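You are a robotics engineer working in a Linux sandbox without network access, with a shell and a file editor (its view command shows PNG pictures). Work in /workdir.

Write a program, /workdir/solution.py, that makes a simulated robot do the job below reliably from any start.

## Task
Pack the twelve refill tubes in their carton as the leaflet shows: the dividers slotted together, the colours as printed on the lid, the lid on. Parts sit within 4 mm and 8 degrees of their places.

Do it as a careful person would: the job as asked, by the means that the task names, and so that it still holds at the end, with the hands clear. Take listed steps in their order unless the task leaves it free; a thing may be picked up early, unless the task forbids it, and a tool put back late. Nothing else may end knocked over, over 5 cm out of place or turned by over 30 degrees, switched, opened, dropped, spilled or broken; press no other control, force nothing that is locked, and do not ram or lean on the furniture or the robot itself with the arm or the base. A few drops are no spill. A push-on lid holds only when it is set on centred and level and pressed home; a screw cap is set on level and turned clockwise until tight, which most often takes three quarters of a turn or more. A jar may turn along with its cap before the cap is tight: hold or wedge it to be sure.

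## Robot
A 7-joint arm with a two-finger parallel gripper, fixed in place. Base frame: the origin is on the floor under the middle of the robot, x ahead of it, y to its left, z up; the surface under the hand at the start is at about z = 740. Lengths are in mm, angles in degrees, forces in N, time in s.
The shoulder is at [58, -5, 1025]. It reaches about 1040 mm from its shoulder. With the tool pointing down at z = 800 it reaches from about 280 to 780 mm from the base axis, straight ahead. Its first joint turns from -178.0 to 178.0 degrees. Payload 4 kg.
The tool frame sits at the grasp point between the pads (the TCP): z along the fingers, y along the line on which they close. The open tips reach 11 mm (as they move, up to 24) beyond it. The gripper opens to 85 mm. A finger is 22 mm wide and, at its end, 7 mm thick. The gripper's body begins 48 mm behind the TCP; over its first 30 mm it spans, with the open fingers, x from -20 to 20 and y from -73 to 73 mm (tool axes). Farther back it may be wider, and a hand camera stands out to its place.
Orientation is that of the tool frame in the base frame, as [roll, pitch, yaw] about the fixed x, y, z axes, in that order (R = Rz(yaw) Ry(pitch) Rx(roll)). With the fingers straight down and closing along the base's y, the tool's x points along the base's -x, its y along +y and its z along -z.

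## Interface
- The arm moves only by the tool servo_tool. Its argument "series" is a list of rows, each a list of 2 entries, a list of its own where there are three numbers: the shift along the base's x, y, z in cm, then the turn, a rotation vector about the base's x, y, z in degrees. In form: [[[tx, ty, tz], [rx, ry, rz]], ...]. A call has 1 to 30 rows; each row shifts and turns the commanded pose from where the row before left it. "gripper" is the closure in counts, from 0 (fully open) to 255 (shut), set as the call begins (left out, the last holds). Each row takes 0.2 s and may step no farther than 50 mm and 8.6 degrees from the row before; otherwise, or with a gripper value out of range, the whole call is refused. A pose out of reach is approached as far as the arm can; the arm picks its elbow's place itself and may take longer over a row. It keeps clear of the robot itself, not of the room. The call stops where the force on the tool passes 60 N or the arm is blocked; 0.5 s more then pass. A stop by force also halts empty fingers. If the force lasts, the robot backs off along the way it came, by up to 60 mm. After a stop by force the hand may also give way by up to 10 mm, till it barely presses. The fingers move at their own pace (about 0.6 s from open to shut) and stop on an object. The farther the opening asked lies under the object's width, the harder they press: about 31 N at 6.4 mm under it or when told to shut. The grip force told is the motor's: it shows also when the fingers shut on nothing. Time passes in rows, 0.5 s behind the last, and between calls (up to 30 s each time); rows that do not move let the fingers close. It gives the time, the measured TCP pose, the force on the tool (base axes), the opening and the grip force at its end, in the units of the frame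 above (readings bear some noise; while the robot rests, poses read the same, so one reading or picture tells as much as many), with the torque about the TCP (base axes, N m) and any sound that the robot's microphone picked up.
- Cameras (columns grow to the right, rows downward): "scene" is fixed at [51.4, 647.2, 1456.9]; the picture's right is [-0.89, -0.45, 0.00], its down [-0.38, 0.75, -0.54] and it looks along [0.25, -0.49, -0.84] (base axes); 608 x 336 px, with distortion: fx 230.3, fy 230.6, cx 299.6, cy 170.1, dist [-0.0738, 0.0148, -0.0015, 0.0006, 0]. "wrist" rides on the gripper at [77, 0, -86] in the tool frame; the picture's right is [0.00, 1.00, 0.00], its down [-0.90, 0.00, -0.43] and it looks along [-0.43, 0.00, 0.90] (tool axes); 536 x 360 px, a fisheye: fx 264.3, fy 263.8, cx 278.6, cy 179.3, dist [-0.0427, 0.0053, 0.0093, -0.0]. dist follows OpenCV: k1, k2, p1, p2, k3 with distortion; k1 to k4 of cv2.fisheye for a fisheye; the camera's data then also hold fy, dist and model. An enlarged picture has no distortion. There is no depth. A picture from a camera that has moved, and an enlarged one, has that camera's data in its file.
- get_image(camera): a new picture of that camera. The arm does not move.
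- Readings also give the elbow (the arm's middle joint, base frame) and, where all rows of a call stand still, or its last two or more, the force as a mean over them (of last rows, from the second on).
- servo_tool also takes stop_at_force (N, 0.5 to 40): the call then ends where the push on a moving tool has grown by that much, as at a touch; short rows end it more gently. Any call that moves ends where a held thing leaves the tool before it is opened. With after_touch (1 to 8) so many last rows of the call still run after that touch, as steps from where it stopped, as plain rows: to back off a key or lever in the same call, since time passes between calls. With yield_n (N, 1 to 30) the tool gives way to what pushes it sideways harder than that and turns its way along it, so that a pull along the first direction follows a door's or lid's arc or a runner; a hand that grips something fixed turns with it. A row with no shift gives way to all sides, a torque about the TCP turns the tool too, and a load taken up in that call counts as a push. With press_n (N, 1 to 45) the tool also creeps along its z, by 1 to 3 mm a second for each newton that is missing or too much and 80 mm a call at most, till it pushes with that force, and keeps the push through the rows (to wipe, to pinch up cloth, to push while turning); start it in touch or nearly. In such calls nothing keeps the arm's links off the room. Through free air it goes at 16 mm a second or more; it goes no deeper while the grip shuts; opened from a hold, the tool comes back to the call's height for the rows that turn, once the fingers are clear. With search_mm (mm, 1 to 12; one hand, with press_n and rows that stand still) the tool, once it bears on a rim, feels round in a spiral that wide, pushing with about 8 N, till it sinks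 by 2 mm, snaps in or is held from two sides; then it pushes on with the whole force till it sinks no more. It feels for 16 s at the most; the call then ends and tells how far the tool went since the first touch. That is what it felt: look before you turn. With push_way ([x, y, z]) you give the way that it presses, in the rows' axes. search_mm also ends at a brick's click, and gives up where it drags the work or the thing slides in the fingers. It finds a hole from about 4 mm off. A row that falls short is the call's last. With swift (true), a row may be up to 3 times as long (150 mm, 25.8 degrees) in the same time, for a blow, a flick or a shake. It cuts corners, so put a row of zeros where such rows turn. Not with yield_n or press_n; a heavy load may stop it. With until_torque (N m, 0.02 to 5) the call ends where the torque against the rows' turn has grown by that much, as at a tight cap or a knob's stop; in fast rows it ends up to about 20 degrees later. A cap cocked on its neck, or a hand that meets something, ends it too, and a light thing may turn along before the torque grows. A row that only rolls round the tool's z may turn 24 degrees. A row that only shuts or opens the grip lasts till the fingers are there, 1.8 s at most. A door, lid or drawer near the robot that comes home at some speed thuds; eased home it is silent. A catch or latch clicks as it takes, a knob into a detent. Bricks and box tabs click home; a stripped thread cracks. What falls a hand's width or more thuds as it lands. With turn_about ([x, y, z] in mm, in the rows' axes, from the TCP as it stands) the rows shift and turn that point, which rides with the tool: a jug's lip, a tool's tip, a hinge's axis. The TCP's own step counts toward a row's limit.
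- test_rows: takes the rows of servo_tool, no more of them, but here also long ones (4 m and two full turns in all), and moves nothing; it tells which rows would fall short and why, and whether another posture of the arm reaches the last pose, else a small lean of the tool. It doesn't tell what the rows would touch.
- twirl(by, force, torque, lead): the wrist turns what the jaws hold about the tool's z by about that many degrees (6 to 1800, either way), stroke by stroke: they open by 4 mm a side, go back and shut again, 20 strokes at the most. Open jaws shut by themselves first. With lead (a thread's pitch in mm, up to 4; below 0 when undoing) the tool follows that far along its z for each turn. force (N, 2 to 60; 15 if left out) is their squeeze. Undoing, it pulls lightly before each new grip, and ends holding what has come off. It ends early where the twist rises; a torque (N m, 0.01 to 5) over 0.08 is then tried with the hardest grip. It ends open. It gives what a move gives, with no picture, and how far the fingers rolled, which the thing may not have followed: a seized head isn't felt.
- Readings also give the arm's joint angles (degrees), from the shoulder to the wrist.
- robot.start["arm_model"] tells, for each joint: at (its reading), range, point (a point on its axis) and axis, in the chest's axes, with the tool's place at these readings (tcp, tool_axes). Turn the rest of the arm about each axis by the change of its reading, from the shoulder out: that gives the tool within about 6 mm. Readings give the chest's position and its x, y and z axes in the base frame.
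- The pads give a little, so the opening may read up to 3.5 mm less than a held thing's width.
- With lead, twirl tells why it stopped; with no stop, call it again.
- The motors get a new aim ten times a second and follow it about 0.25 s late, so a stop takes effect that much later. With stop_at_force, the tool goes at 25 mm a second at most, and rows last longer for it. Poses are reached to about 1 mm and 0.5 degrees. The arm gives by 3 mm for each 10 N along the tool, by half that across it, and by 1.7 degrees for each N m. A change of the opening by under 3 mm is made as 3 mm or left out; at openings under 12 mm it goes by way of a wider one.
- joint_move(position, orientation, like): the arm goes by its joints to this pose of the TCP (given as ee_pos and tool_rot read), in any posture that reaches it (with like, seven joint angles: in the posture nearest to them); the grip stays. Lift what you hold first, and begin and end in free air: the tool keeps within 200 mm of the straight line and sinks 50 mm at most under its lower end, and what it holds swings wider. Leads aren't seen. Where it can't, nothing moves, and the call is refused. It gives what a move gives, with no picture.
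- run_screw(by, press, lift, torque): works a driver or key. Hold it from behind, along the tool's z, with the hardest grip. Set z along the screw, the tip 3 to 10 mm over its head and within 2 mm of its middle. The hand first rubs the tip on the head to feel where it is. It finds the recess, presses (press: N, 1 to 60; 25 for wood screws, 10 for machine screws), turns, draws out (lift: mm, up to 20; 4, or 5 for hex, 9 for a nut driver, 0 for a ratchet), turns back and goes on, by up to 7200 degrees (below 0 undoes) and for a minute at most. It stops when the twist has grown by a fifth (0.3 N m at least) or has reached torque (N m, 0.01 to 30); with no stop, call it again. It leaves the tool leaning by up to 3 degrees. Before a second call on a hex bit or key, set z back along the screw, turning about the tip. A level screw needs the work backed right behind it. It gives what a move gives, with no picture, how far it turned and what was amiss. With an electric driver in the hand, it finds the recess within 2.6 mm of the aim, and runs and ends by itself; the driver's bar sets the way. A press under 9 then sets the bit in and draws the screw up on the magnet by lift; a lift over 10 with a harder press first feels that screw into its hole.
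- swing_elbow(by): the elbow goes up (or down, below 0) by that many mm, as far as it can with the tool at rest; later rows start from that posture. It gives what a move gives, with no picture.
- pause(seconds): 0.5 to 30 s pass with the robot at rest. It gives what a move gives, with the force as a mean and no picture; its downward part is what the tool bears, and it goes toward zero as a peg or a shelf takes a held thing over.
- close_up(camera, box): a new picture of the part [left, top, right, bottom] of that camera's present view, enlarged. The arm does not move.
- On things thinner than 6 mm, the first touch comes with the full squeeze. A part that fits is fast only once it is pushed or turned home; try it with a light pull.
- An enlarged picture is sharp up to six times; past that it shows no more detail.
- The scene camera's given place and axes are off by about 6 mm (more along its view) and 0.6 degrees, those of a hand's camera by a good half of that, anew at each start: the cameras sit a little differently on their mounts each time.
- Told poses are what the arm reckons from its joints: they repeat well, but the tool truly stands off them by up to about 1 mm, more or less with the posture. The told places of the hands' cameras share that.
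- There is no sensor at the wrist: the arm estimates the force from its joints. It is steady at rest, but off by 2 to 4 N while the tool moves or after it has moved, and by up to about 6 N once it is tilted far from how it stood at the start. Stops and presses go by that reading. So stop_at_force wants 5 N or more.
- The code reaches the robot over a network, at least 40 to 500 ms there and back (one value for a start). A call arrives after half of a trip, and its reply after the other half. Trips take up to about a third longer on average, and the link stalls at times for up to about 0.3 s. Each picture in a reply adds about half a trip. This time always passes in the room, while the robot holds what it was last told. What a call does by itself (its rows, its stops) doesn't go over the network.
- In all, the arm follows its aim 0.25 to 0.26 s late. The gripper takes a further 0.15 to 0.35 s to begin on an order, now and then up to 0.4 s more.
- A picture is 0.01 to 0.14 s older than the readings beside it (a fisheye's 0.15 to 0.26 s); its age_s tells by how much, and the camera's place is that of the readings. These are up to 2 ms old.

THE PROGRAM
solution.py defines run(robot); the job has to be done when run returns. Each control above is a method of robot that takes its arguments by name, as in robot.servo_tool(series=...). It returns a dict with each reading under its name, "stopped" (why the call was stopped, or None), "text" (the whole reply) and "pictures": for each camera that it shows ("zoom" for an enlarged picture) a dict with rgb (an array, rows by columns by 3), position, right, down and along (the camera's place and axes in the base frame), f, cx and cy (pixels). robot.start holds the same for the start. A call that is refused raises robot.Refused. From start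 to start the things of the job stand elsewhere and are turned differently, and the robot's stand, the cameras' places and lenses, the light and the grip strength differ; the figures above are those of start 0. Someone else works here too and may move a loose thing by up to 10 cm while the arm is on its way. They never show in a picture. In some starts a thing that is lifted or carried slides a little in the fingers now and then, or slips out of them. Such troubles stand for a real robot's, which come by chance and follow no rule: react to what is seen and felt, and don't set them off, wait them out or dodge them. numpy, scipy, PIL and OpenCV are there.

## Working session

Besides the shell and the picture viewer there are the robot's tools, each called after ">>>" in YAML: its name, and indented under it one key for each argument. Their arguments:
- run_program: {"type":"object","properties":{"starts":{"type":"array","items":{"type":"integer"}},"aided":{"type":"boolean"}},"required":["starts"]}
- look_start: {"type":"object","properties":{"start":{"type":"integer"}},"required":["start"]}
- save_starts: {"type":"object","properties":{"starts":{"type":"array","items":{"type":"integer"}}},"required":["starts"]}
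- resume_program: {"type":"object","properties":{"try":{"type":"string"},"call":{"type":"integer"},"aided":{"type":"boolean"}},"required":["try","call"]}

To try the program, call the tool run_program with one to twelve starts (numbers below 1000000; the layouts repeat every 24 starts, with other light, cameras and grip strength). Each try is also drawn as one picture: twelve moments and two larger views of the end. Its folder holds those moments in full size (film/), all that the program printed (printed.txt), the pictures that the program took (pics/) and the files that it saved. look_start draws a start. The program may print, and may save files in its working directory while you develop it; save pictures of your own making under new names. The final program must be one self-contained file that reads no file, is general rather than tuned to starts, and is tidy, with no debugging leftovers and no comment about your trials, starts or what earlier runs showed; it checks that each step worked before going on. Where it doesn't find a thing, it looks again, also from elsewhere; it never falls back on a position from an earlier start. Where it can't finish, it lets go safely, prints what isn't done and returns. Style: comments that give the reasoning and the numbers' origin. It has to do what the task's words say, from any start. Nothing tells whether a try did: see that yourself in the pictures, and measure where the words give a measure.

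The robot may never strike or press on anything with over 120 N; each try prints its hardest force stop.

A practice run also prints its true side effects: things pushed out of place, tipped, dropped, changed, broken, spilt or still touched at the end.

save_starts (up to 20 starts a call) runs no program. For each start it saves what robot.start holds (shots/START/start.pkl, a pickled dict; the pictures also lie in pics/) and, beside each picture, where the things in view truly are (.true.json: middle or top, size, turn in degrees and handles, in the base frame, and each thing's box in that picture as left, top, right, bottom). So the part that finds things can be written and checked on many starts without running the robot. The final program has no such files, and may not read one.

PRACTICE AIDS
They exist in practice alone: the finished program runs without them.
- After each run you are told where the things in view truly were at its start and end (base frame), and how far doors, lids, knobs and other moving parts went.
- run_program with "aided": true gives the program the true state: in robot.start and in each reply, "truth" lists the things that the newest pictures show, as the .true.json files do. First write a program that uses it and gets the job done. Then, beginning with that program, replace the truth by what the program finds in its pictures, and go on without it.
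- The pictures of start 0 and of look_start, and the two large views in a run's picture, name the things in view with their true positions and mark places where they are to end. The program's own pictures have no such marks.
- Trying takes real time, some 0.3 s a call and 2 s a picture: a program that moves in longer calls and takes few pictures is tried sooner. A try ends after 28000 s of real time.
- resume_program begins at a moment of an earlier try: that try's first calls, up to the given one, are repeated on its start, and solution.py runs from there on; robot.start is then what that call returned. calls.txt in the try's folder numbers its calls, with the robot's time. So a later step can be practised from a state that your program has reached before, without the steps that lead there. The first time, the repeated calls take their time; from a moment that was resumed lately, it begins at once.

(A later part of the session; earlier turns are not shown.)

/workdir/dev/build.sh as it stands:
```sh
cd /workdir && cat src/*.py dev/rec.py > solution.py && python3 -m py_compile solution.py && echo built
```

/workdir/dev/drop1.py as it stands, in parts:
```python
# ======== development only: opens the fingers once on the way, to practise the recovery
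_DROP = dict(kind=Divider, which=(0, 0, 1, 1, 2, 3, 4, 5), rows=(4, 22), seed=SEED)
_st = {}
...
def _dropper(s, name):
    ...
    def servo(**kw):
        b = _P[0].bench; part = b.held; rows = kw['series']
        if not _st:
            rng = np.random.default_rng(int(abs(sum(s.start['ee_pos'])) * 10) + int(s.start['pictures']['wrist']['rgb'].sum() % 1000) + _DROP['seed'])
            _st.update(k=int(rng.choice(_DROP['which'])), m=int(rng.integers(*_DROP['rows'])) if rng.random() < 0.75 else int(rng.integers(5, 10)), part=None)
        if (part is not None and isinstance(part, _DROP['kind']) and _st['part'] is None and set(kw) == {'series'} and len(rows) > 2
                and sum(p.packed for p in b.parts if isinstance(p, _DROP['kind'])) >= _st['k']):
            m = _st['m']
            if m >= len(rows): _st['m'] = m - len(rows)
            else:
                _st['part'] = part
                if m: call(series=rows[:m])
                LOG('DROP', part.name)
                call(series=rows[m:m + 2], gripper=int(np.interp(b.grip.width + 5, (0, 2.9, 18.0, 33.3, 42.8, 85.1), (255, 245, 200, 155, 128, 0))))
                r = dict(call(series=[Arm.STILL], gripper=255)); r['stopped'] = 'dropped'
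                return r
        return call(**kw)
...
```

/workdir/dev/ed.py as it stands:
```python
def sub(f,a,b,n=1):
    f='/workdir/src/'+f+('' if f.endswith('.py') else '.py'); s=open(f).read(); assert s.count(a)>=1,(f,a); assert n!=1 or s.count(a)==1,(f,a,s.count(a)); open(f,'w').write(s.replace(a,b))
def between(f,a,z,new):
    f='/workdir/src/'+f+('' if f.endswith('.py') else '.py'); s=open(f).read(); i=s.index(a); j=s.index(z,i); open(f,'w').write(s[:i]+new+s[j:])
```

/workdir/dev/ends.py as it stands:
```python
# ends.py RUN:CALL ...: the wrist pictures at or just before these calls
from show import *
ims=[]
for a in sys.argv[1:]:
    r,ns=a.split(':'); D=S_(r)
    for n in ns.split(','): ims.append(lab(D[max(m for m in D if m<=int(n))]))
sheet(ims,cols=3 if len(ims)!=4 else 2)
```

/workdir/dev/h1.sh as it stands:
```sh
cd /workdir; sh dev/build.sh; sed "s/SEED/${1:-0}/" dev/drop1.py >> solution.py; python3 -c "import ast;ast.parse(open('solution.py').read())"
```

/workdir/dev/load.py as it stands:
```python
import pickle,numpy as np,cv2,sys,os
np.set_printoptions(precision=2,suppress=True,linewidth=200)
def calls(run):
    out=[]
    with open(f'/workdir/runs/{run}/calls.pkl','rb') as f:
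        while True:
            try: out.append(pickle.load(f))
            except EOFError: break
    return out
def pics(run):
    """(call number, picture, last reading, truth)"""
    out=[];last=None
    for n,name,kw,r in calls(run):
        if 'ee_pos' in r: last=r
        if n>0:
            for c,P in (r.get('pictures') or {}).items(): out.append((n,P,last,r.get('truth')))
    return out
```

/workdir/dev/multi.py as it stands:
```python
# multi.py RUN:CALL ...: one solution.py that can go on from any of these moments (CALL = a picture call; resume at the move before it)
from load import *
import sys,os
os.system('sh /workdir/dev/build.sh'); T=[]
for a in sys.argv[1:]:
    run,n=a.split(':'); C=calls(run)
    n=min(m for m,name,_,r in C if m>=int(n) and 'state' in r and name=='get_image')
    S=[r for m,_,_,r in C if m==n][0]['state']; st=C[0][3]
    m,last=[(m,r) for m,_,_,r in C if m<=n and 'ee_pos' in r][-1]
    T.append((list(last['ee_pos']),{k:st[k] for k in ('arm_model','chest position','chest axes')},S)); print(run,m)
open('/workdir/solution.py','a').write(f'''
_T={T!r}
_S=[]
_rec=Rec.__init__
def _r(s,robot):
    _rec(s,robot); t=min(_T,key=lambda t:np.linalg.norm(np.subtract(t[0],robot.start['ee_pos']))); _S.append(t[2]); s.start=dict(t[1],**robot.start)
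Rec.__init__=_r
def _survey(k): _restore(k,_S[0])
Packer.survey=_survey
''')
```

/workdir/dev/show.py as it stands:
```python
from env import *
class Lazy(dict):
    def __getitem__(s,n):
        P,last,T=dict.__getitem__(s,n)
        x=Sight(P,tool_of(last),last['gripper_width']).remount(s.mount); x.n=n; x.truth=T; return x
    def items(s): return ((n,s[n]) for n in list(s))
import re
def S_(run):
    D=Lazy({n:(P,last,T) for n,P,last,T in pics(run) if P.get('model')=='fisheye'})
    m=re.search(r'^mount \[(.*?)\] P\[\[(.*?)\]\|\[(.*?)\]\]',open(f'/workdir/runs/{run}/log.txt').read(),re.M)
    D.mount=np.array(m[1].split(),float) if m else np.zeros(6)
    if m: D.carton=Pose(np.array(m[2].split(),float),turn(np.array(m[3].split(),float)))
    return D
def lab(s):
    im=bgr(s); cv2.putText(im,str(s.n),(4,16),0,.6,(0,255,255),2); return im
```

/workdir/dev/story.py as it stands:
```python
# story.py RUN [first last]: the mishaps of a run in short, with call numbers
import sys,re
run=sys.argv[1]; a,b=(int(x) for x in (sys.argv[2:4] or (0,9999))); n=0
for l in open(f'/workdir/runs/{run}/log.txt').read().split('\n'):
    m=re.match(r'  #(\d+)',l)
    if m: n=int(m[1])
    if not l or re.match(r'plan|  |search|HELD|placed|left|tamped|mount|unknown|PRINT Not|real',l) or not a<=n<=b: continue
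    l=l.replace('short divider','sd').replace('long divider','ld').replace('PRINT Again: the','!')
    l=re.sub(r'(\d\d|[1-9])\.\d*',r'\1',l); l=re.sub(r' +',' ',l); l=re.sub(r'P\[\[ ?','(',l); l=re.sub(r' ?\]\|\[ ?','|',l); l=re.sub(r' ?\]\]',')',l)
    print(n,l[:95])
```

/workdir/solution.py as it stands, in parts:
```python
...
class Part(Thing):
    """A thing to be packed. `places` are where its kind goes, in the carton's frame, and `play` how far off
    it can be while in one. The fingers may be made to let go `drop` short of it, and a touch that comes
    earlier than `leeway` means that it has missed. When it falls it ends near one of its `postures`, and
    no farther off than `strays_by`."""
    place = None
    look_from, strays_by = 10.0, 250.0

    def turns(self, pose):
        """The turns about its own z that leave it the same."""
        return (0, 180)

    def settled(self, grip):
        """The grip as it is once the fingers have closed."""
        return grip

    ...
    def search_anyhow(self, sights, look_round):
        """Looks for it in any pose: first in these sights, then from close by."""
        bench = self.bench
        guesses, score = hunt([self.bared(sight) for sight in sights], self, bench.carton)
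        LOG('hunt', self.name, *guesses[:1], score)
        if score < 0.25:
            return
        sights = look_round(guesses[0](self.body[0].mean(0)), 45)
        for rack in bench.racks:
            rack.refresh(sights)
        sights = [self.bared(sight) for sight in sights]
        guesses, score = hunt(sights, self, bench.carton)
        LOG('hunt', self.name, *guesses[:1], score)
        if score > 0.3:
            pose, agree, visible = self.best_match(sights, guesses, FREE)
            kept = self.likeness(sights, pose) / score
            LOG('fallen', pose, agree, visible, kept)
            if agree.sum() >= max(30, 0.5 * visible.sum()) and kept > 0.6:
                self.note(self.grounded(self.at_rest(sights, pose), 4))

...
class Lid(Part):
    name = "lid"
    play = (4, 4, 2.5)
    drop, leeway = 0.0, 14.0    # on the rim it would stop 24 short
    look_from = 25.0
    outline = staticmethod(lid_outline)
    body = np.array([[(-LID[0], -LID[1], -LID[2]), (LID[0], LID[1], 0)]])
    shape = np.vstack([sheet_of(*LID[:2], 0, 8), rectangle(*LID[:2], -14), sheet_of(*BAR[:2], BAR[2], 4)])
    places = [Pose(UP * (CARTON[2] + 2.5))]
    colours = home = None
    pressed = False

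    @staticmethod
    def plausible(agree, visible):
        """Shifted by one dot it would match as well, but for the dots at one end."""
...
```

>>> resume_program:
  try: "049_start111"
  call: 360
  aided: true

```text
start 111: the program ran to its end; ended at 1117 s after 146 calls; force stops 0; side effects: none; picture: runs/054_start111/film.png
truly, at the start (base frame, mm): tube carton middle [335.0, 505.0, 775.0], turned -42.0 degrees; short divider middle [17.0, 572.0, 770.0], turned 54.0 degrees; short divider middle [43.0, 553.0, 770.0], turned 54.0 degrees; short divider middle [69.0, 534.0, 770.0], turned 54.0 degrees; short divider middle [95.0, 516.0, 770.0], turned 54.0 degrees; short divider middle [121.0, 497.0, 770.0], turned 54.0 degrees; long divider middle [53.0, 698.0, 770.0], turned -51.0 degrees; red refill tube middle [516.0, 379.0, 770.0], turned -107.0 degrees; blue refill tube middle [506.0, 189.0, 770.0], turned -67.0 degrees; yellow refill tube middle [653.0, 143.0, 770.0], turned 50.0 degrees; yellow refill tube middle [488.0, 323.0, 770.0], turned 125.0 degrees; red refill tube middle [265.0, 417.0, 770.0], turned -11.0 degrees; blue refill tube middle [243.0, 303.0, 770.0], turned 138.0 degrees; blue refill tube middle [496.0, 485.0, 770.0], turned -11.0 degrees; red refill tube middle [640.0, 309.0, 770.0], turned 20.0 degrees; yellow refill tube middle [383.0, 306.0, 770.0], turned -160.0 degrees
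truly, at the end (base frame, mm): tube carton middle [337.0, 506.0, 775.0], turned -42.0 degrees; short divider middle [272.0, 565.0, 763.0], turned 48.0 degrees; short divider middle [305.0, 536.0, 763.0], turned 47.0 degrees; short divider middle [337.0, 506.0, 763.0], turned 48.0 degrees; short divider middle [370.0, 477.0, 763.0], turned 47.0 degrees; short divider middle [402.0, 447.0, 763.0], turned 47.0 degrees; long divider middle [337.0, 506.0, 763.0], turned -42.0 degrees; red refill tube middle [240.0, 564.0, 773.0], turned -10.0 degrees; blue refill tube middle [402.0, 415.0, 773.0], turned 48.0 degrees; yellow refill tube middle [369.0, 507.0, 773.0], turned 51.0 degrees; yellow refill tube middle [337.0, 538.0, 773.0], turned 99.0 degrees; red refill tube middle [433.0, 448.0, 773.0], turned 58.0 degrees; blue refill tube middle [270.0, 597.0, 773.0], turned -139.0 degrees; blue refill tube middle [402.0, 477.0, 773.0], turned -55.0 degrees; red refill tube middle [304.0, 567.0, 773.0], turned 28.0 degrees; yellow refill tube middle [339.0, 475.0, 773.0], turned -144.0 degrees
Again: the lid could not be taken where it lay
Stopped: the lid was not found
Not packed: lid
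```

>>> resume_program:
  try: "049_start104"
  call: 338
  aided: true

```text
start 104: the program ran to its end; ended at 700 s after 32 calls; force stops 0; side effects: none; picture: runs/055_start104/film.png
truly, at the start (base frame, mm): tube carton middle [407.0, 491.0, 775.0], turned -45.0 degrees; short divider middle [81.0, 635.0, 770.0], turned 19.0 degrees; short divider middle [91.0, 605.0, 770.0], turned 19.0 degrees; short divider middle [102.0, 575.0, 770.0], turned 19.0 degrees; short divider middle [113.0, 545.0, 770.0], turned 19.0 degrees; short divider middle [123.0, 515.0, 770.0], turned 19.0 degrees; long divider middle [184.0, 671.0, 770.0], turned -48.0 degrees; red refill tube middle [505.0, 546.0, 770.0], turned 155.0 degrees; blue refill tube middle [504.0, 147.0, 770.0], turned 178.0 degrees; yellow refill tube middle [308.0, 419.0, 770.0], turned -172.0 degrees; yellow refill tube middle [602.0, 74.0, 770.0], turned -77.0 degrees; red refill tube middle [260.0, 377.0, 770.0], turned 58.0 degrees; blue refill tube middle [679.0, 284.0, 770.0], turned 156.0 degrees; blue refill tube middle [438.0, 301.0, 770.0], turned -49.0 degrees; red refill tube middle [586.0, 283.0, 770.0], turned 18.0 degrees; yellow refill tube middle [532.0, 234.0, 770.0], turned 8.0 degrees
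truly, at the end (base frame, mm): tube carton middle [407.0, 493.0, 775.0], turned -45.0 degrees; tube carton lid middle [407.0, 494.0, 812.0], turned -45.0 degrees; leaflet middle [597.0, 668.0, 873.0], turned -44.0 degrees; long divider holder middle [184.0, 671.0, 752.0], turned -48.0 degrees; short divider holder middle [102.0, 577.0, 752.0], turned 20.0 degrees
Packed.
```

>>> resume_program:
  try: "049_start109"
  call: 459
  aided: true

```text
start 109: the program ran to its end; ended at 1103 s after 36 calls; force stops 0; side effects: none; picture: runs/056_start109/film.png
truly, at the start (base frame, mm): tube carton middle [346.0, 582.0, 775.0], turned -54.0 degrees; short divider middle [-80.0, 689.0, 770.0], turned 42.0 degrees; short divider middle [-59.0, 665.0, 770.0], turned 42.0 degrees; short divider middle [-37.0, 641.0, 770.0], turned 42.0 degrees; short divider middle [-16.0, 617.0, 770.0], turned 42.0 degrees; short divider middle [5.0, 593.0, 770.0], turned 42.0 degrees; long divider middle [85.0, 656.0, 770.0], turned -34.0 degrees; red refill tube middle [363.0, 388.0, 770.0], turned -134.0 degrees; blue refill tube middle [389.0, 323.0, 770.0], turned -52.0 degrees; yellow refill tube middle [691.0, 411.0, 770.0], turned -17.0 degrees; yellow refill tube middle [533.0, 130.0, 770.0], turned -84.0 degrees; red refill tube middle [588.0, 404.0, 770.0], turned 161.0 degrees; blue refill tube middle [478.0, 424.0, 770.0], turned 93.0 degrees; blue refill tube middle [651.0, 289.0, 770.0], turned 32.0 degrees; red refill tube middle [247.0, 341.0, 770.0], turned -151.0 degrees; yellow refill tube middle [467.0, 212.0, 770.0], turned 130.0 degrees
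truly, at the end (base frame, mm): tube carton middle [345.0, 584.0, 775.0], turned -55.0 degrees; tube carton lid middle [345.0, 584.0, 812.0], turned -55.0 degrees; leaflet middle [534.0, 705.0, 873.0], turned -51.0 degrees; long divider holder middle [85.0, 656.0, 752.0], turned -35.0 degrees; short divider holder middle [-36.0, 639.0, 752.0], turned 41.0 degrees
Packed.
```

```bash
cd /workdir/dev; python3 story.py 054_start111 | grep -v 'has left' | cut -c1-190 | head -24; grep '^shove' ../runs/054_start111/log.txt | cut -c1-250; python3 ends.py 054_start111:10,12,22,24,26,30
```

```text
6 hunt lid (304 675 797|-37 11 -36) 0.36
12 hunt lid (306 674 797|-37 12 -35) 0.37
12 fallen (305 675 796|-37 12 -35) [10 0 0 0 12 12 19 22 21 19 12 12] [12 0 0 3 12 12 20 24 24 21 
12 shove (305 675 797|16 47 136) 11 (441 562 798|161 80 0.) (348 632 798|161 80 0.)
18 ! lid could not be taken where it lay
24 hunt lid (241 740 795|16 45 132) 0.28
30 hunt lid (241 740 796|17 46 133) 0.23
34 hunt lid (241 740 797|-36 14 -38) 0.54
41 hunt lid (241 740 796|17 46 132) 0.27
43 hunt lid (241 740 796|17 46 133) 0.50
49 hunt lid (241 740 795|16 46 132) 0.26
51 hunt lid (241 740 796|17 46 133) 0.41
57 hunt lid (241 739 797|16 46 132) 0.24
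59 hunt lid 0.00
61 hunt lid 0.00
63 hunt lid 0.00
65 hunt lid 0.00
67 hunt lid 0.00
69 hunt lid 0.00
71 hunt lid 0.00
73 hunt lid 0.00
75 hunt lid 0.00
77 hunt lid 0.00
79 hunt lid 0.00
shove P[[305.3 675.5 797.1]|[ 16.2  47.5 136.2]] 11.4 P[[441.1 562.5 798.4]|[161.1  80.3   0. ]] P[[348.5 632.4 798.4]|[161.1  80.3   0. ]]
```

View /workdir/tmp/a.png

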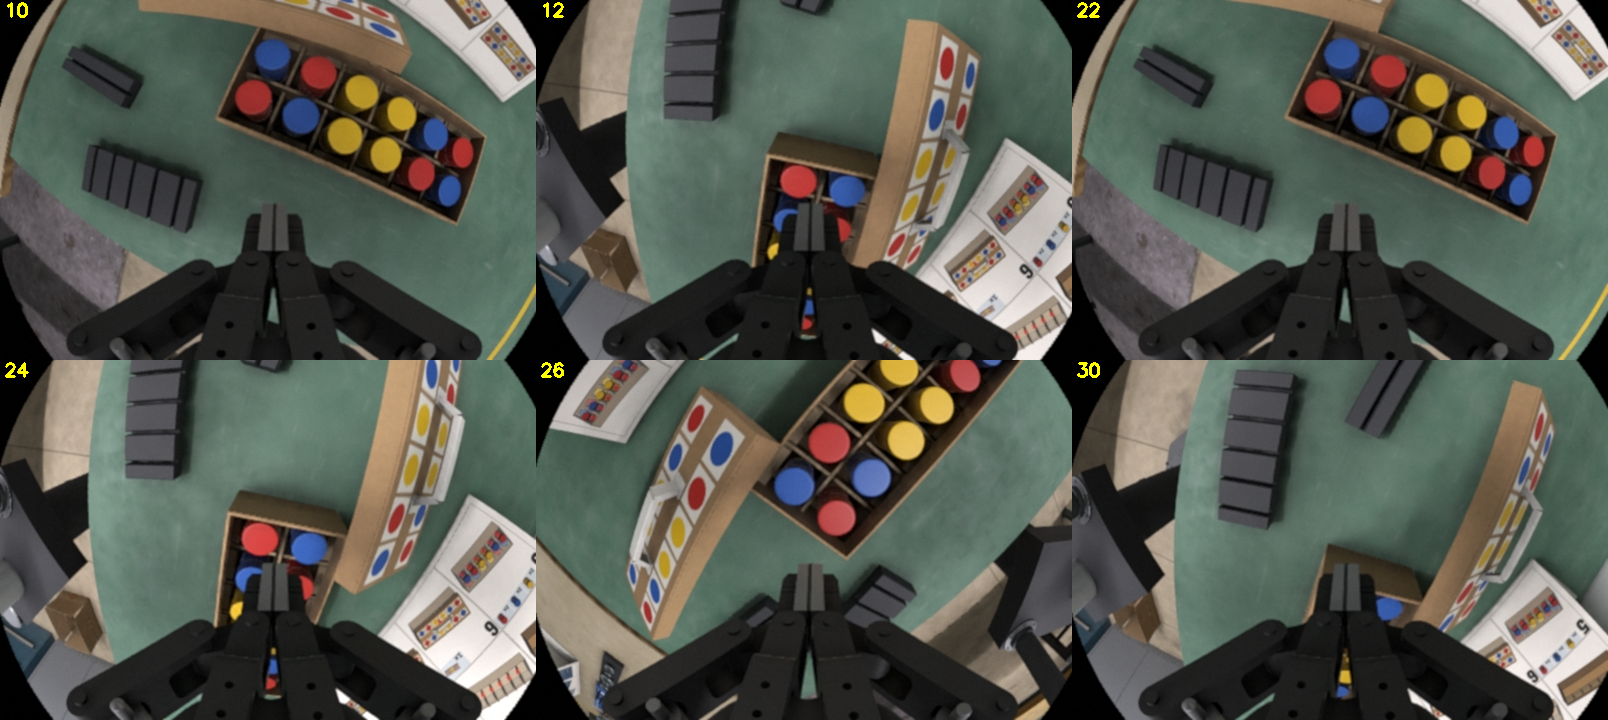

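```bash
cd /workdir/dev; python3 - <<'E'
from ed import *
sub('i_parts','''    no farther off than `strays_by`."""
    place = None
    look_from, strays_by = 10.0, 250.0
''','''    no farther off than `strays_by`; it is then believed in from a likeness of `likely` on."""
    place = None
    look_from, strays_by, likely = 10.0, 250.0, 0.3
''')
sub('i_parts','if score < 0.25:','if score < self.likely - 0.05:')
sub('i_parts','''        if score > 0.3:
            pose, agree''','''        if score > self.likely:
            pose, agree''')
sub('i_parts','''    look_from = 25.0
''','''    look_from = 25.0
    likely = 0.15               # nothing else has its print, and leaning away it shows little of that
''')
E
python3 multi.py 049_start111:359; echo "Packer.inspect = lambda k: []" >> ../solution.py
```

```text
built
049_start111 360
```

>>> resume_program:
  try: "049_start111"
  call: 360
  aided: true

```text
start 111: the program ran to its end; ended at 966 s after 79 calls; force stops 0; side effects: none; picture: runs/057_start111/film.png
truly, at the start (base frame, mm): tube carton middle [335.0, 505.0, 775.0], turned -42.0 degrees; short divider middle [17.0, 572.0, 770.0], turned 54.0 degrees; short divider middle [43.0, 553.0, 770.0], turned 54.0 degrees; short divider middle [69.0, 534.0, 770.0], turned 54.0 degrees; short divider middle [95.0, 516.0, 770.0], turned 54.0 degrees; short divider middle [121.0, 497.0, 770.0], turned 54.0 degrees; long divider middle [53.0, 698.0, 770.0], turned -51.0 degrees; red refill tube middle [516.0, 379.0, 770.0], turned -107.0 degrees; blue refill tube middle [506.0, 189.0, 770.0], turned -67.0 degrees; yellow refill tube middle [653.0, 143.0, 770.0], turned 50.0 degrees; yellow refill tube middle [488.0, 323.0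, 770.0], turned 125.0 degrees; red refill tube middle [265.0, 417.0, 770.0], turned -11.0 degrees; blue refill tube middle [243.0, 303.0, 770.0], turned 138.0 degrees; blue refill tube middle [496.0, 485.0, 770.0], turned -11.0 degrees; red refill tube middle [640.0, 309.0, 770.0], turned 20.0 degrees; yellow refill tube middle [383.0, 306.0, 770.0], turned -160.0 degrees
truly, at the end (base frame, mm): tube carton middle [337.0, 506.0, 775.0], turned -42.0 degrees; tube carton lid middle [336.0, 507.0, 812.0], turned -42.0 degrees; leaflet middle [544.0, 703.0, 873.0], turned -51.0 degrees; short divider holder middle [70.0, 534.0, 752.0], turned 53.0 degrees; long divider holder middle [54.0, 698.0, 752.0], turned -51.0 degrees
Again: the lid could not be taken where it lay
Again: the lid could not be taken where it lay
Packed.
```

```bash
cd /workdir; sh dev/h1.sh 7; sed -i 's/_DROP = dict(kind=Divider, which=(0, 0, 1, 1, 2, 3, 4, 5), rows=(4, 22)/_DROP = dict(kind=Lid, which=(0,), rows=(10, 28)/; s/if rng.random() < 0.75 else/if rng.random() < 0.95 else/' solution.py; grep -n '^_DROP' solution.py
```

```text
built
2443:_DROP = dict(kind=Lid, which=(0,), rows=(10, 28), seed=7)
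```

>>> run_program:
  starts: [112,113,114,115,116,117,118,119,120,121,122,123]
  aided: true

```text
start 112: the program ran to its end; ended at 1009 s after 475 calls; force stops 0; side effects: none; picture: runs/058_start112/film.png
truly, at the start (base frame, mm): tube carton middle [375.0, 481.0, 775.0], turned -46.0 degrees; short divider middle [54.0, 593.0, 770.0], turned 42.0 degrees; short divider middle [75.0, 569.0, 770.0], turned 42.0 degrees; short divider middle [97.0, 545.0, 770.0], turned 42.0 degrees; short divider middle [118.0, 521.0, 770.0], turned 42.0 degrees; short divider middle [139.0, 497.0, 770.0], turned 42.0 degrees; long divider middle [131.0, 652.0, 770.0], turned -42.0 degrees; red refill tube middle [645.0, 237.0, 770.0], turned -66.0 degrees; blue refill tube middle [782.0, 315.0, 770.0], turned -132.0 degrees; yellow refill tube middle [578.0, 407.0, 770.0], turned -174.0 degrees; yellow refill tube middle [329.0, 315.0, 770.0], turned 90.0 degrees; red refill tube middle [562.0, 15.0, 770.0], turned -152.0 degrees; blue refill tube middle [514.0, 492.0, 770.0], turned -52.0 degrees; blue refill tube middle [286.0, 366.0, 770.0], turned 101.0 degrees; red refill tube middle [697.0, 206.0, 770.0], turned 142.0 degrees; yellow refill tube middle [560.0, 166.0, 770.0], turned -125.0 degrees
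truly, at the end (base frame, mm): tube carton lid middle [369.0, 479.0, 812.0], turned -44.0 degrees; long divider holder middle [226.0, 586.0, 752.0], turned -97.0 degrees; leaflet middle [588.0, 630.0, 873.0], turned -46.0 degrees; short divider holder middle [98.0, 544.0, 752.0], turned 41.0 degrees
8 lines; []

start 113: the program ran to its end; ended at 912 s after 401 calls; force stops 0; side effects: none; picture: runs/058_start113/film.png
truly, at the start (base frame, mm): tube carton middle [392.0, 527.0, 775.0], turned 50.0 degrees; short divider middle [80.0, 633.0, 770.0], turned 45.0 degrees; short divider middle [103.0, 610.0, 770.0], turned 45.0 degrees; short divider middle [125.0, 587.0, 770.0], turned 45.0 degrees; short divider middle [148.0, 565.0, 770.0], turned 45.0 degrees; short divider middle [170.0, 542.0, 770.0], turned 45.0 degrees; long divider middle [171.0, 684.0, 770.0], turned -44.0 degrees; red refill tube middle [564.0, 515.0, 770.0], turned 135.0 degrees; blue refill tube middle [501.0, 414.0, 770.0], turned 130.0 degrees; yellow refill tube middle [565.0, 375.0, 770.0], turned 31.0 degrees; yellow refill tube middle [496.0, 189.0, 770.0], turned -34.0 degrees; red refill tube middle [546.0, 288.0, 770.0], turned 29.0 degrees; blue refill tube middle [396.0, 261.0, 770.0], turned 172.0 degrees; blue refill tube middle [655.0, 227.0, 770.0], turned 19.0 degrees; red refill tube middle [437.0, 216.0, 770.0], turned 1.0 degrees; yellow refill tube middle [320.0, 346.0, 770.0], turned -12.0 degrees
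truly, at the end (base frame, mm): tube carton middle [391.0, 530.0, 775.0], turned 50.0 degrees; tube carton lid middle [391.0, 531.0, 812.0], turned -130.0 degrees; short divider holder middle [126.0, 587.0, 752.0], turned 45.0 degrees; long divider holder middle [170.0, 683.0, 752.0], turned -45.0 degrees; leaflet middle [695.0, 632.0, 873.0], turned -39.0 degrees
3 lines; []

start 114: the program ran to its end; ended at 686 s after 364 calls; force stops 0; side effects: none; picture: runs/058_start114/film.png
truly, at the start (base frame, mm): tube carton middle [469.0, 325.0, 775.0], turned 129.0 degrees; short divider middle [11.0, 567.0, 770.0], turned 64.0 degrees; short divider middle [40.0, 553.0, 770.0], turned 64.0 degrees; short divider middle [68.0, 539.0, 770.0], turned 64.0 degrees; short divider middle [97.0, 525.0, 770.0], turned 64.0 degrees; short divider middle [126.0, 511.0, 770.0], turned 64.0 degrees; long divider middle [226.0, 541.0, 770.0], turned -53.0 degrees; red refill tube middle [573.0, 122.0, 770.0], turned -100.0 degrees; blue refill tube middle [609.0, 422.0, 770.0], turned -118.0 degrees; yellow refill tube middle [690.0, 273.0, 770.0], turned -16.0 degrees; yellow refill tube middle [434.0, 134.0, 770.0], turned 134.0 degrees; red refill tube middle [644.0, 366.0, 770.0], turned 82.0 degrees; blue refill tube middle [326.0, 301.0, 770.0], turned -45.0 degrees; blue refill tube middle [624.0, -8.0, 770.0], turned 168.0 degrees; red refill tube middle [685.0, 113.0, 770.0], turned 78.0 degrees; yellow refill tube middle [755.0, 243.0, 770.0], turned -153.0 degrees
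truly, at the end (base frame, mm): tube carton middle [469.0, 327.0, 775.0], turned 129.0 degrees; tube carton lid middle [470.0, 327.0, 812.0], turned 129.0 degrees; leaflet middle [591.0, 647.0, 873.0], turned -44.0 degrees; long divider holder middle [226.0, 541.0, 752.0], turned -53.0 degrees
2 lines; []

start 115: the program ran to its end; ended at 671 s after 360 calls; force stops 0; side effects: none; picture: runs/058_start115/film.png
truly, at the start (base frame, mm): tube carton middle [354.0, 400.0, 775.0], turned -43.0 degrees; short divider middle [6.0, 496.0, 770.0], turned 68.0 degrees; short divider middle [36.0, 484.0, 770.0], turned 68.0 degrees; short divider middle [65.0, 472.0, 770.0], turned 68.0 degrees; short divider middle [95.0, 460.0, 770.0], turned 68.0 degrees; short divider middle [125.0, 448.0, 770.0], turned 68.0 degrees; long divider middle [88.0, 616.0, 770.0], turned -45.0 degrees; red refill tube middle [313.0, 281.0, 770.0], turned -36.0 degrees; blue refill tube middle [518.0, 265.0, 770.0], turned 82.0 degrees; yellow refill tube middle [544.0, 197.0, 770.0], turned 156.0 degrees; yellow refill tube middle [496.0, 85.0, 770.0], turned -178.0 degrees; red refill tube middle [322.0, 137.0, 770.0], turned -159.0 degrees; blue refill tube middle [246.0, 353.0, 770.0], turned 79.0 degrees; blue refill tube middle [434.0, 183.0, 770.0], turned -150.0 degrees; red refill tube middle [426.0, 73.0, 770.0], turned -32.0 degrees; yellow refill tube middle [737.0, 173.0, 770.0], turned -40.0 degrees
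truly, at the end (base frame, mm): tube carton middle [356.0, 401.0, 775.0], turned -44.0 degrees; tube carton lid middle [356.0, 400.0, 812.0], turned 136.0 degrees; leaflet middle [530.0, 578.0, 873.0], turned -43.0 degrees; short divider holder middle [67.0, 471.0, 752.0], turned 68.0 degrees; long divider holder middle [87.0, 616.0, 752.0], turned -45.0 degrees
2 lines; []

start 116: the program ran to its end; ended at 1158 s after 462 calls; force stops 0; side effects: none; picture: runs/058_start116/film.png
truly, at the start (base frame, mm): tube carton middle [240.0, 388.0, 775.0], turned -126.0 degrees; short divider middle [40.0, 524.0, 770.0], turned 40.0 degrees; short divider middle [60.0, 500.0, 770.0], turned 40.0 degrees; short divider middle [81.0, 475.0, 770.0], turned 40.0 degrees; short divider middle [102.0, 451.0, 770.0], turned 40.0 degrees; short divider middle [122.0, 426.0, 770.0], turned 40.0 degrees; long divider middle [111.0, 594.0, 770.0], turned -50.0 degrees; red refill tube middle [376.0, 219.0, 770.0], turned 116.0 degrees; blue refill tube middle [452.0, 72.0, 770.0], turned 170.0 degrees; yellow refill tube middle [546.0, 261.0, 770.0], turned 90.0 degrees; yellow refill tube middle [429.0, 257.0, 770.0], turned -148.0 degrees; red refill tube middle [520.0, 343.0, 770.0], turned 32.0 degrees; blue refill tube middle [456.0, 474.0, 770.0], turned -164.0 degrees; blue refill tube middle [432.0, 143.0, 770.0], turned -85.0 degrees; red refill tube middle [575.0, 149.0, 770.0], turned -17.0 degrees; yellow refill tube middle [311.0, 297.0, 770.0], turned 82.0 degrees
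truly, at the end (base frame, mm): tube carton middle [241.0, 390.0, 775.0], turned -126.0 degrees; tube carton lid middle [241.0, 389.0, 812.0], turned 54.0 degrees; short divider holder middle [83.0, 473.0, 752.0], turned 39.0 degrees; long divider holder middle [110.0, 593.0, 752.0], turned -51.0 degrees; leaflet middle [534.0, 628.0, 873.0], turned -44.0 degrees
4 lines; []

start 117: the program ran to its end; ended at 692 s after 370 calls; force stops 0; side effects: none; picture: runs/058_start117/film.png
truly, at the start (base frame, mm): tube carton middle [342.0, 472.0, 775.0], turned 94.0 degrees; short divider middle [17.0, 640.0, 770.0], turned 53.0 degrees; short divider middle [42.0, 621.0, 770.0], turned 53.0 degrees; short divider middle [68.0, 602.0, 770.0], turned 53.0 degrees; short divider middle [93.0, 582.0, 770.0], turned 53.0 degrees; short divider middle [119.0, 563.0, 770.0], turned 53.0 degrees; long divider middle [99.0, 750.0, 770.0], turned -58.0 degrees; red refill tube middle [441.0, 282.0, 770.0], turned 69.0 degrees; blue refill tube middle [605.0, 262.0, 770.0], turned 92.0 degrees; yellow refill tube middle [612.0, 396.0, 770.0], turned -163.0 degrees; yellow refill tube middle [434.0, 177.0, 770.0], turned -19.0 degrees; red refill tube middle [549.0, 60.0, 770.0], turned -3.0 degrees; blue refill tube middle [640.0, 339.0, 770.0], turned 29.0 degrees; blue refill tube middle [651.0, 519.0, 770.0], turned 32.0 degrees; red refill tube middle [684.0, 144.0, 770.0], turned 85.0 degrees; yellow refill tube middle [210.0, 359.0, 770.0], turned -179.0 degrees
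truly, at the end (base frame, mm): tube carton middle [342.0, 477.0, 775.0], turned 94.0 degrees; tube carton lid middle [342.0, 478.0, 812.0], turned -86.0 degrees; short divider holder middle [66.0, 603.0, 752.0], turned 53.0 degrees; leaflet middle [548.0, 779.0, 873.0], turned -43.0 degrees; long divider holder middle [99.0, 750.0, 752.0], turned -58.0 degrees
2 lines; []

start 118: the program ran to its end; ended at 675 s after 376 calls; force stops 0; side effects: none; picture: runs/058_start118/film.png
truly, at the start (base frame, mm): tube carton middle [525.0, 465.0, 775.0], turned 128.0 degrees; short divider middle [90.0, 618.0, 770.0], turned 58.0 degrees; short divider middle [117.0, 601.0, 770.0], turned 58.0 degrees; short divider middle [144.0, 584.0, 770.0], turned 58.0 degrees; short divider middle [171.0, 567.0, 770.0], turned 58.0 degrees; short divider middle [198.0, 550.0, 770.0], turned 58.0 degrees; long divider middle [271.0, 617.0, 770.0], turned -42.0 degrees; red refill tube middle [421.0, 612.0, 770.0], turned -143.0 degrees; blue refill tube middle [656.0, 324.0, 770.0], turned -34.0 degrees; yellow refill tube middle [285.0, 501.0, 770.0], turned -68.0 degrees; yellow refill tube middle [726.0, 142.0, 770.0], turned 87.0 degrees; red refill tube middle [440.0, 263.0, 770.0], turned 35.0 degrees; blue refill tube middle [704.0, 217.0, 770.0], turned -104.0 degrees; blue refill tube middle [624.0, 173.0, 770.0], turned 157.0 degrees; red refill tube middle [691.0, 27.0, 770.0], turned 103.0 degrees; yellow refill tube middle [354.0, 421.0, 770.0], turned 41.0 degrees
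truly, at the end (base frame, mm): tube carton middle [524.0, 467.0, 775.0], turned 128.0 degrees; tube carton lid middle [524.0, 468.0, 812.0], turned -52.0 degrees; leaflet middle [753.0, 655.0, 873.0], turned -48.0 degrees; long divider holder middle [271.0, 617.0, 752.0], turned -43.0 degrees; short divider holder middle [143.0, 585.0, 752.0], turned 58.0 degrees
2 lines; []

start 119: the program ran to its end; ended at 760 s after 379 calls; force stops 0; side effects: none; picture: runs/058_start119/film.png
truly, at the start (base frame, mm): tube carton middle [460.0, -511.0, 775.0], turned 177.0 degrees; short divider middle [764.0, -343.0, 770.0], turned -99.0 degrees; short divider middle [732.0, -338.0, 770.0], turned -99.0 degrees; short divider middle [701.0, -333.0, 770.0], turned -99.0 degrees; short divider middle [669.0, -329.0, 770.0], turned -99.0 degrees; short divider middle [637.0, -324.0, 770.0], turned -99.0 degrees; long divider middle [759.0, -443.0, 770.0], turned 177.0 degrees; red refill tube middle [35.0, -308.0, 770.0], turned 4.0 degrees; blue refill tube middle [43.0, -496.0, 770.0], turned 25.0 degrees; yellow refill tube middle [384.0, -403.0, 770.0], turned 143.0 degrees; yellow refill tube middle [173.0, -564.0, 770.0], turned 4.0 degrees; red refill tube middle [175.0, -492.0, 770.0], turned -179.0 degrees; blue refill tube middle [215.0, -376.0, 770.0], turned -77.0 degrees; blue refill tube middle [280.0, -454.0, 770.0], turned -63.0 degrees; red refill tube middle [115.0, -410.0, 770.0], turned 66.0 degrees; yellow refill tube middle [554.0, -294.0, 770.0], turned -33.0 degrees
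truly, at the end (base frame, mm): tube carton middle [461.0, -512.0, 775.0], turned 177.0 degrees; tube carton lid middle [461.0, -512.0, 812.0], turned 177.0 degrees; leaflet middle [405.0, -765.0, 873.0], turned 178.0 degrees; short divider holder middle [706.0, -335.0, 752.0], turned -99.0 degrees; long divider holder middle [759.0, -443.0, 752.0], turned 177.0 degrees
2 lines; []

start 120: the program ran to its end; ended at 867 s after 448 calls; force stops 0; side effects: none; picture: runs/058_start120/film.png
truly, at the start (base frame, mm): tube carton middle [468.0, 501.0, 775.0], turned -47.0 degrees; short divider middle [149.0, 510.0, 770.0], turned 64.0 degrees; short divider middle [177.0, 496.0, 770.0], turned 64.0 degrees; short divider middle [206.0, 482.0, 770.0], turned 64.0 degrees; short divider middle [235.0, 468.0, 770.0], turned 64.0 degrees; short divider middle [264.0, 454.0, 770.0], turned 64.0 degrees; long divider middle [201.0, 640.0, 770.0], turned -45.0 degrees; red refill tube middle [595.0, 362.0, 770.0], turned 30.0 degrees; blue refill tube middle [668.0, 13.0, 770.0], turned -82.0 degrees; yellow refill tube middle [827.0, 397.0, 770.0], turned -45.0 degrees; yellow refill tube middle [441.0, 320.0, 770.0], turned -85.0 degrees; red refill tube middle [409.0, 391.0, 770.0], turned 156.0 degrees; blue refill tube middle [716.0, 138.0, 770.0], turned 23.0 degrees; blue refill tube middle [560.0, 216.0, 770.0], turned -140.0 degrees; red refill tube middle [499.0, 112.0, 770.0], turned 149.0 degrees; yellow refill tube middle [333.0, 312.0, 770.0], turned 88.0 degrees
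truly, at the end (base frame, mm): tube carton middle [469.0, 503.0, 775.0], turned -47.0 degrees; tube carton lid middle [468.0, 503.0, 812.0], turned -47.0 degrees; leaflet middle [631.0, 607.0, 873.0], turned -45.0 degrees; short divider holder middle [206.0, 483.0, 752.0], turned 64.0 degrees; long divider holder middle [202.0, 640.0, 752.0], turned -45.0 degrees
4 lines; []

start 121: the program ran to its end; ended at 1256 s after 578 calls; force stops 0; side effects: none; picture: runs/058_start121/film.png
truly, at the start (base frame, mm): tube carton middle [350.0, 545.0, 775.0], turned -42.0 degrees; short divider middle [-44.0, 734.0, 770.0], turned 39.0 degrees; short divider middle [-24.0, 709.0, 770.0], turned 39.0 degrees; short divider middle [-4.0, 684.0, 770.0], turned 39.0 degrees; short divider middle [17.0, 660.0, 770.0], turned 39.0 degrees; short divider middle [37.0, 635.0, 770.0], turned 39.0 degrees; long divider middle [94.0, 766.0, 770.0], turned -43.0 degrees; red refill tube middle [357.0, 687.0, 770.0], turned -10.0 degrees; blue refill tube middle [643.0, 442.0, 770.0], turned 38.0 degrees; yellow refill tube middle [333.0, 420.0, 770.0], turned -151.0 degrees; yellow refill tube middle [534.0, 501.0, 770.0], turned 7.0 degrees; red refill tube middle [698.0, 312.0, 770.0], turned -7.0 degrees; blue refill tube middle [181.0, 541.0, 770.0], turned -157.0 degrees; blue refill tube middle [234.0, 414.0, 770.0], turned 69.0 degrees; red refill tube middle [301.0, 342.0, 770.0], turned 154.0 degrees; yellow refill tube middle [621.0, 212.0, 770.0], turned -41.0 degrees
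truly, at the end (base frame, mm): tube carton lid middle [336.0, 496.0, 812.0], turned 151.0 degrees; leaflet middle [490.0, 825.0, 873.0], turned -55.0 degrees; long divider holder middle [93.0, 765.0, 752.0], turned -43.0 degrees; short divider holder middle [-2.0, 682.0, 752.0], turned 39.0 degrees
13 lines; []

start 122: the program ran to its end; ended at 820 s after 430 calls; force stops 0; side effects: none; picture: runs/058_start122/film.png
truly, at the start (base frame, mm): tube carton middle [337.0, 457.0, 775.0], turned -153.0 degrees; short divider middle [38.0, 594.0, 770.0], turned 62.0 degrees; short divider middle [66.0, 579.0, 770.0], turned 62.0 degrees; short divider middle [94.0, 564.0, 770.0], turned 62.0 degrees; short divider middle [123.0, 549.0, 770.0], turned 62.0 degrees; short divider middle [151.0, 534.0, 770.0], turned 62.0 degrees; long divider middle [167.0, 666.0, 770.0], turned -61.0 degrees; red refill tube middle [540.0, 82.0, 770.0], turned -49.0 degrees; blue refill tube middle [642.0, 224.0, 770.0], turned 83.0 degrees; yellow refill tube middle [601.0, 10.0, 770.0], turned 14.0 degrees; yellow refill tube middle [616.0, 300.0, 770.0], turned -100.0 degrees; red refill tube middle [559.0, 151.0, 770.0], turned 19.0 degrees; blue refill tube middle [652.0, 374.0, 770.0], turned -129.0 degrees; blue refill tube middle [434.0, 294.0, 770.0], turned -87.0 degrees; red refill tube middle [373.0, 254.0, 770.0], turned -25.0 degrees; yellow refill tube middle [714.0, 303.0, 770.0], turned -60.0 degrees
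truly, at the end (base frame, mm): tube carton middle [338.0, 459.0, 775.0], turned -152.0 degrees; tube carton lid middle [338.0, 460.0, 812.0], turned -153.0 degrees
3 lines; ['Stopped: the carton was not found']

start 123: the program ran to its end; ended at 1361 s after 622 calls; force stops 0; side effects: none; picture: runs/058_start123/film.png
truly, at the start (base frame, mm): tube carton middle [251.0, 402.0, 775.0], turned 63.0 degrees; short divider middle [-56.0, 603.0, 770.0], turned 55.0 degrees; short divider middle [-30.0, 585.0, 770.0], turned 55.0 degrees; short divider middle [-3.0, 566.0, 770.0], turned 55.0 degrees; short divider middle [23.0, 548.0, 770.0], turned 55.0 degrees; short divider middle [49.0, 529.0, 770.0], turned 55.0 degrees; long divider middle [91.0, 643.0, 770.0], turned -44.0 degrees; red refill tube middle [448.0, 69.0, 770.0], turned -106.0 degrees; blue refill tube middle [523.0, 47.0, 770.0], turned 132.0 degrees; yellow refill tube middle [787.0, 273.0, 770.0], turned 77.0 degrees; yellow refill tube middle [478.0, 263.0, 770.0], turned 136.0 degrees; red refill tube middle [541.0, 235.0, 770.0], turned 176.0 degrees; blue refill tube middle [600.0, 188.0, 770.0], turned 103.0 degrees; blue refill tube middle [519.0, 415.0, 770.0], turned -3.0 degrees; red refill tube middle [527.0, -24.0, 770.0], turned 157.0 degrees; yellow refill tube middle [524.0, 306.0, 770.0], turned -54.0 degrees
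truly, at the end (base frame, mm): tube carton middle [255.0, 408.0, 775.0], turned 63.0 degrees; tube carton lid middle [256.0, 409.0, 812.0], turned -117.0 degrees; long divider holder middle [91.0, 644.0, 752.0], turned -44.0 degrees; short divider holder middle [2.0, 563.0, 752.0], turned 54.0 degrees; leaflet middle [582.0, 608.0, 873.0], turned -49.0 degrees
6 lines; []
```

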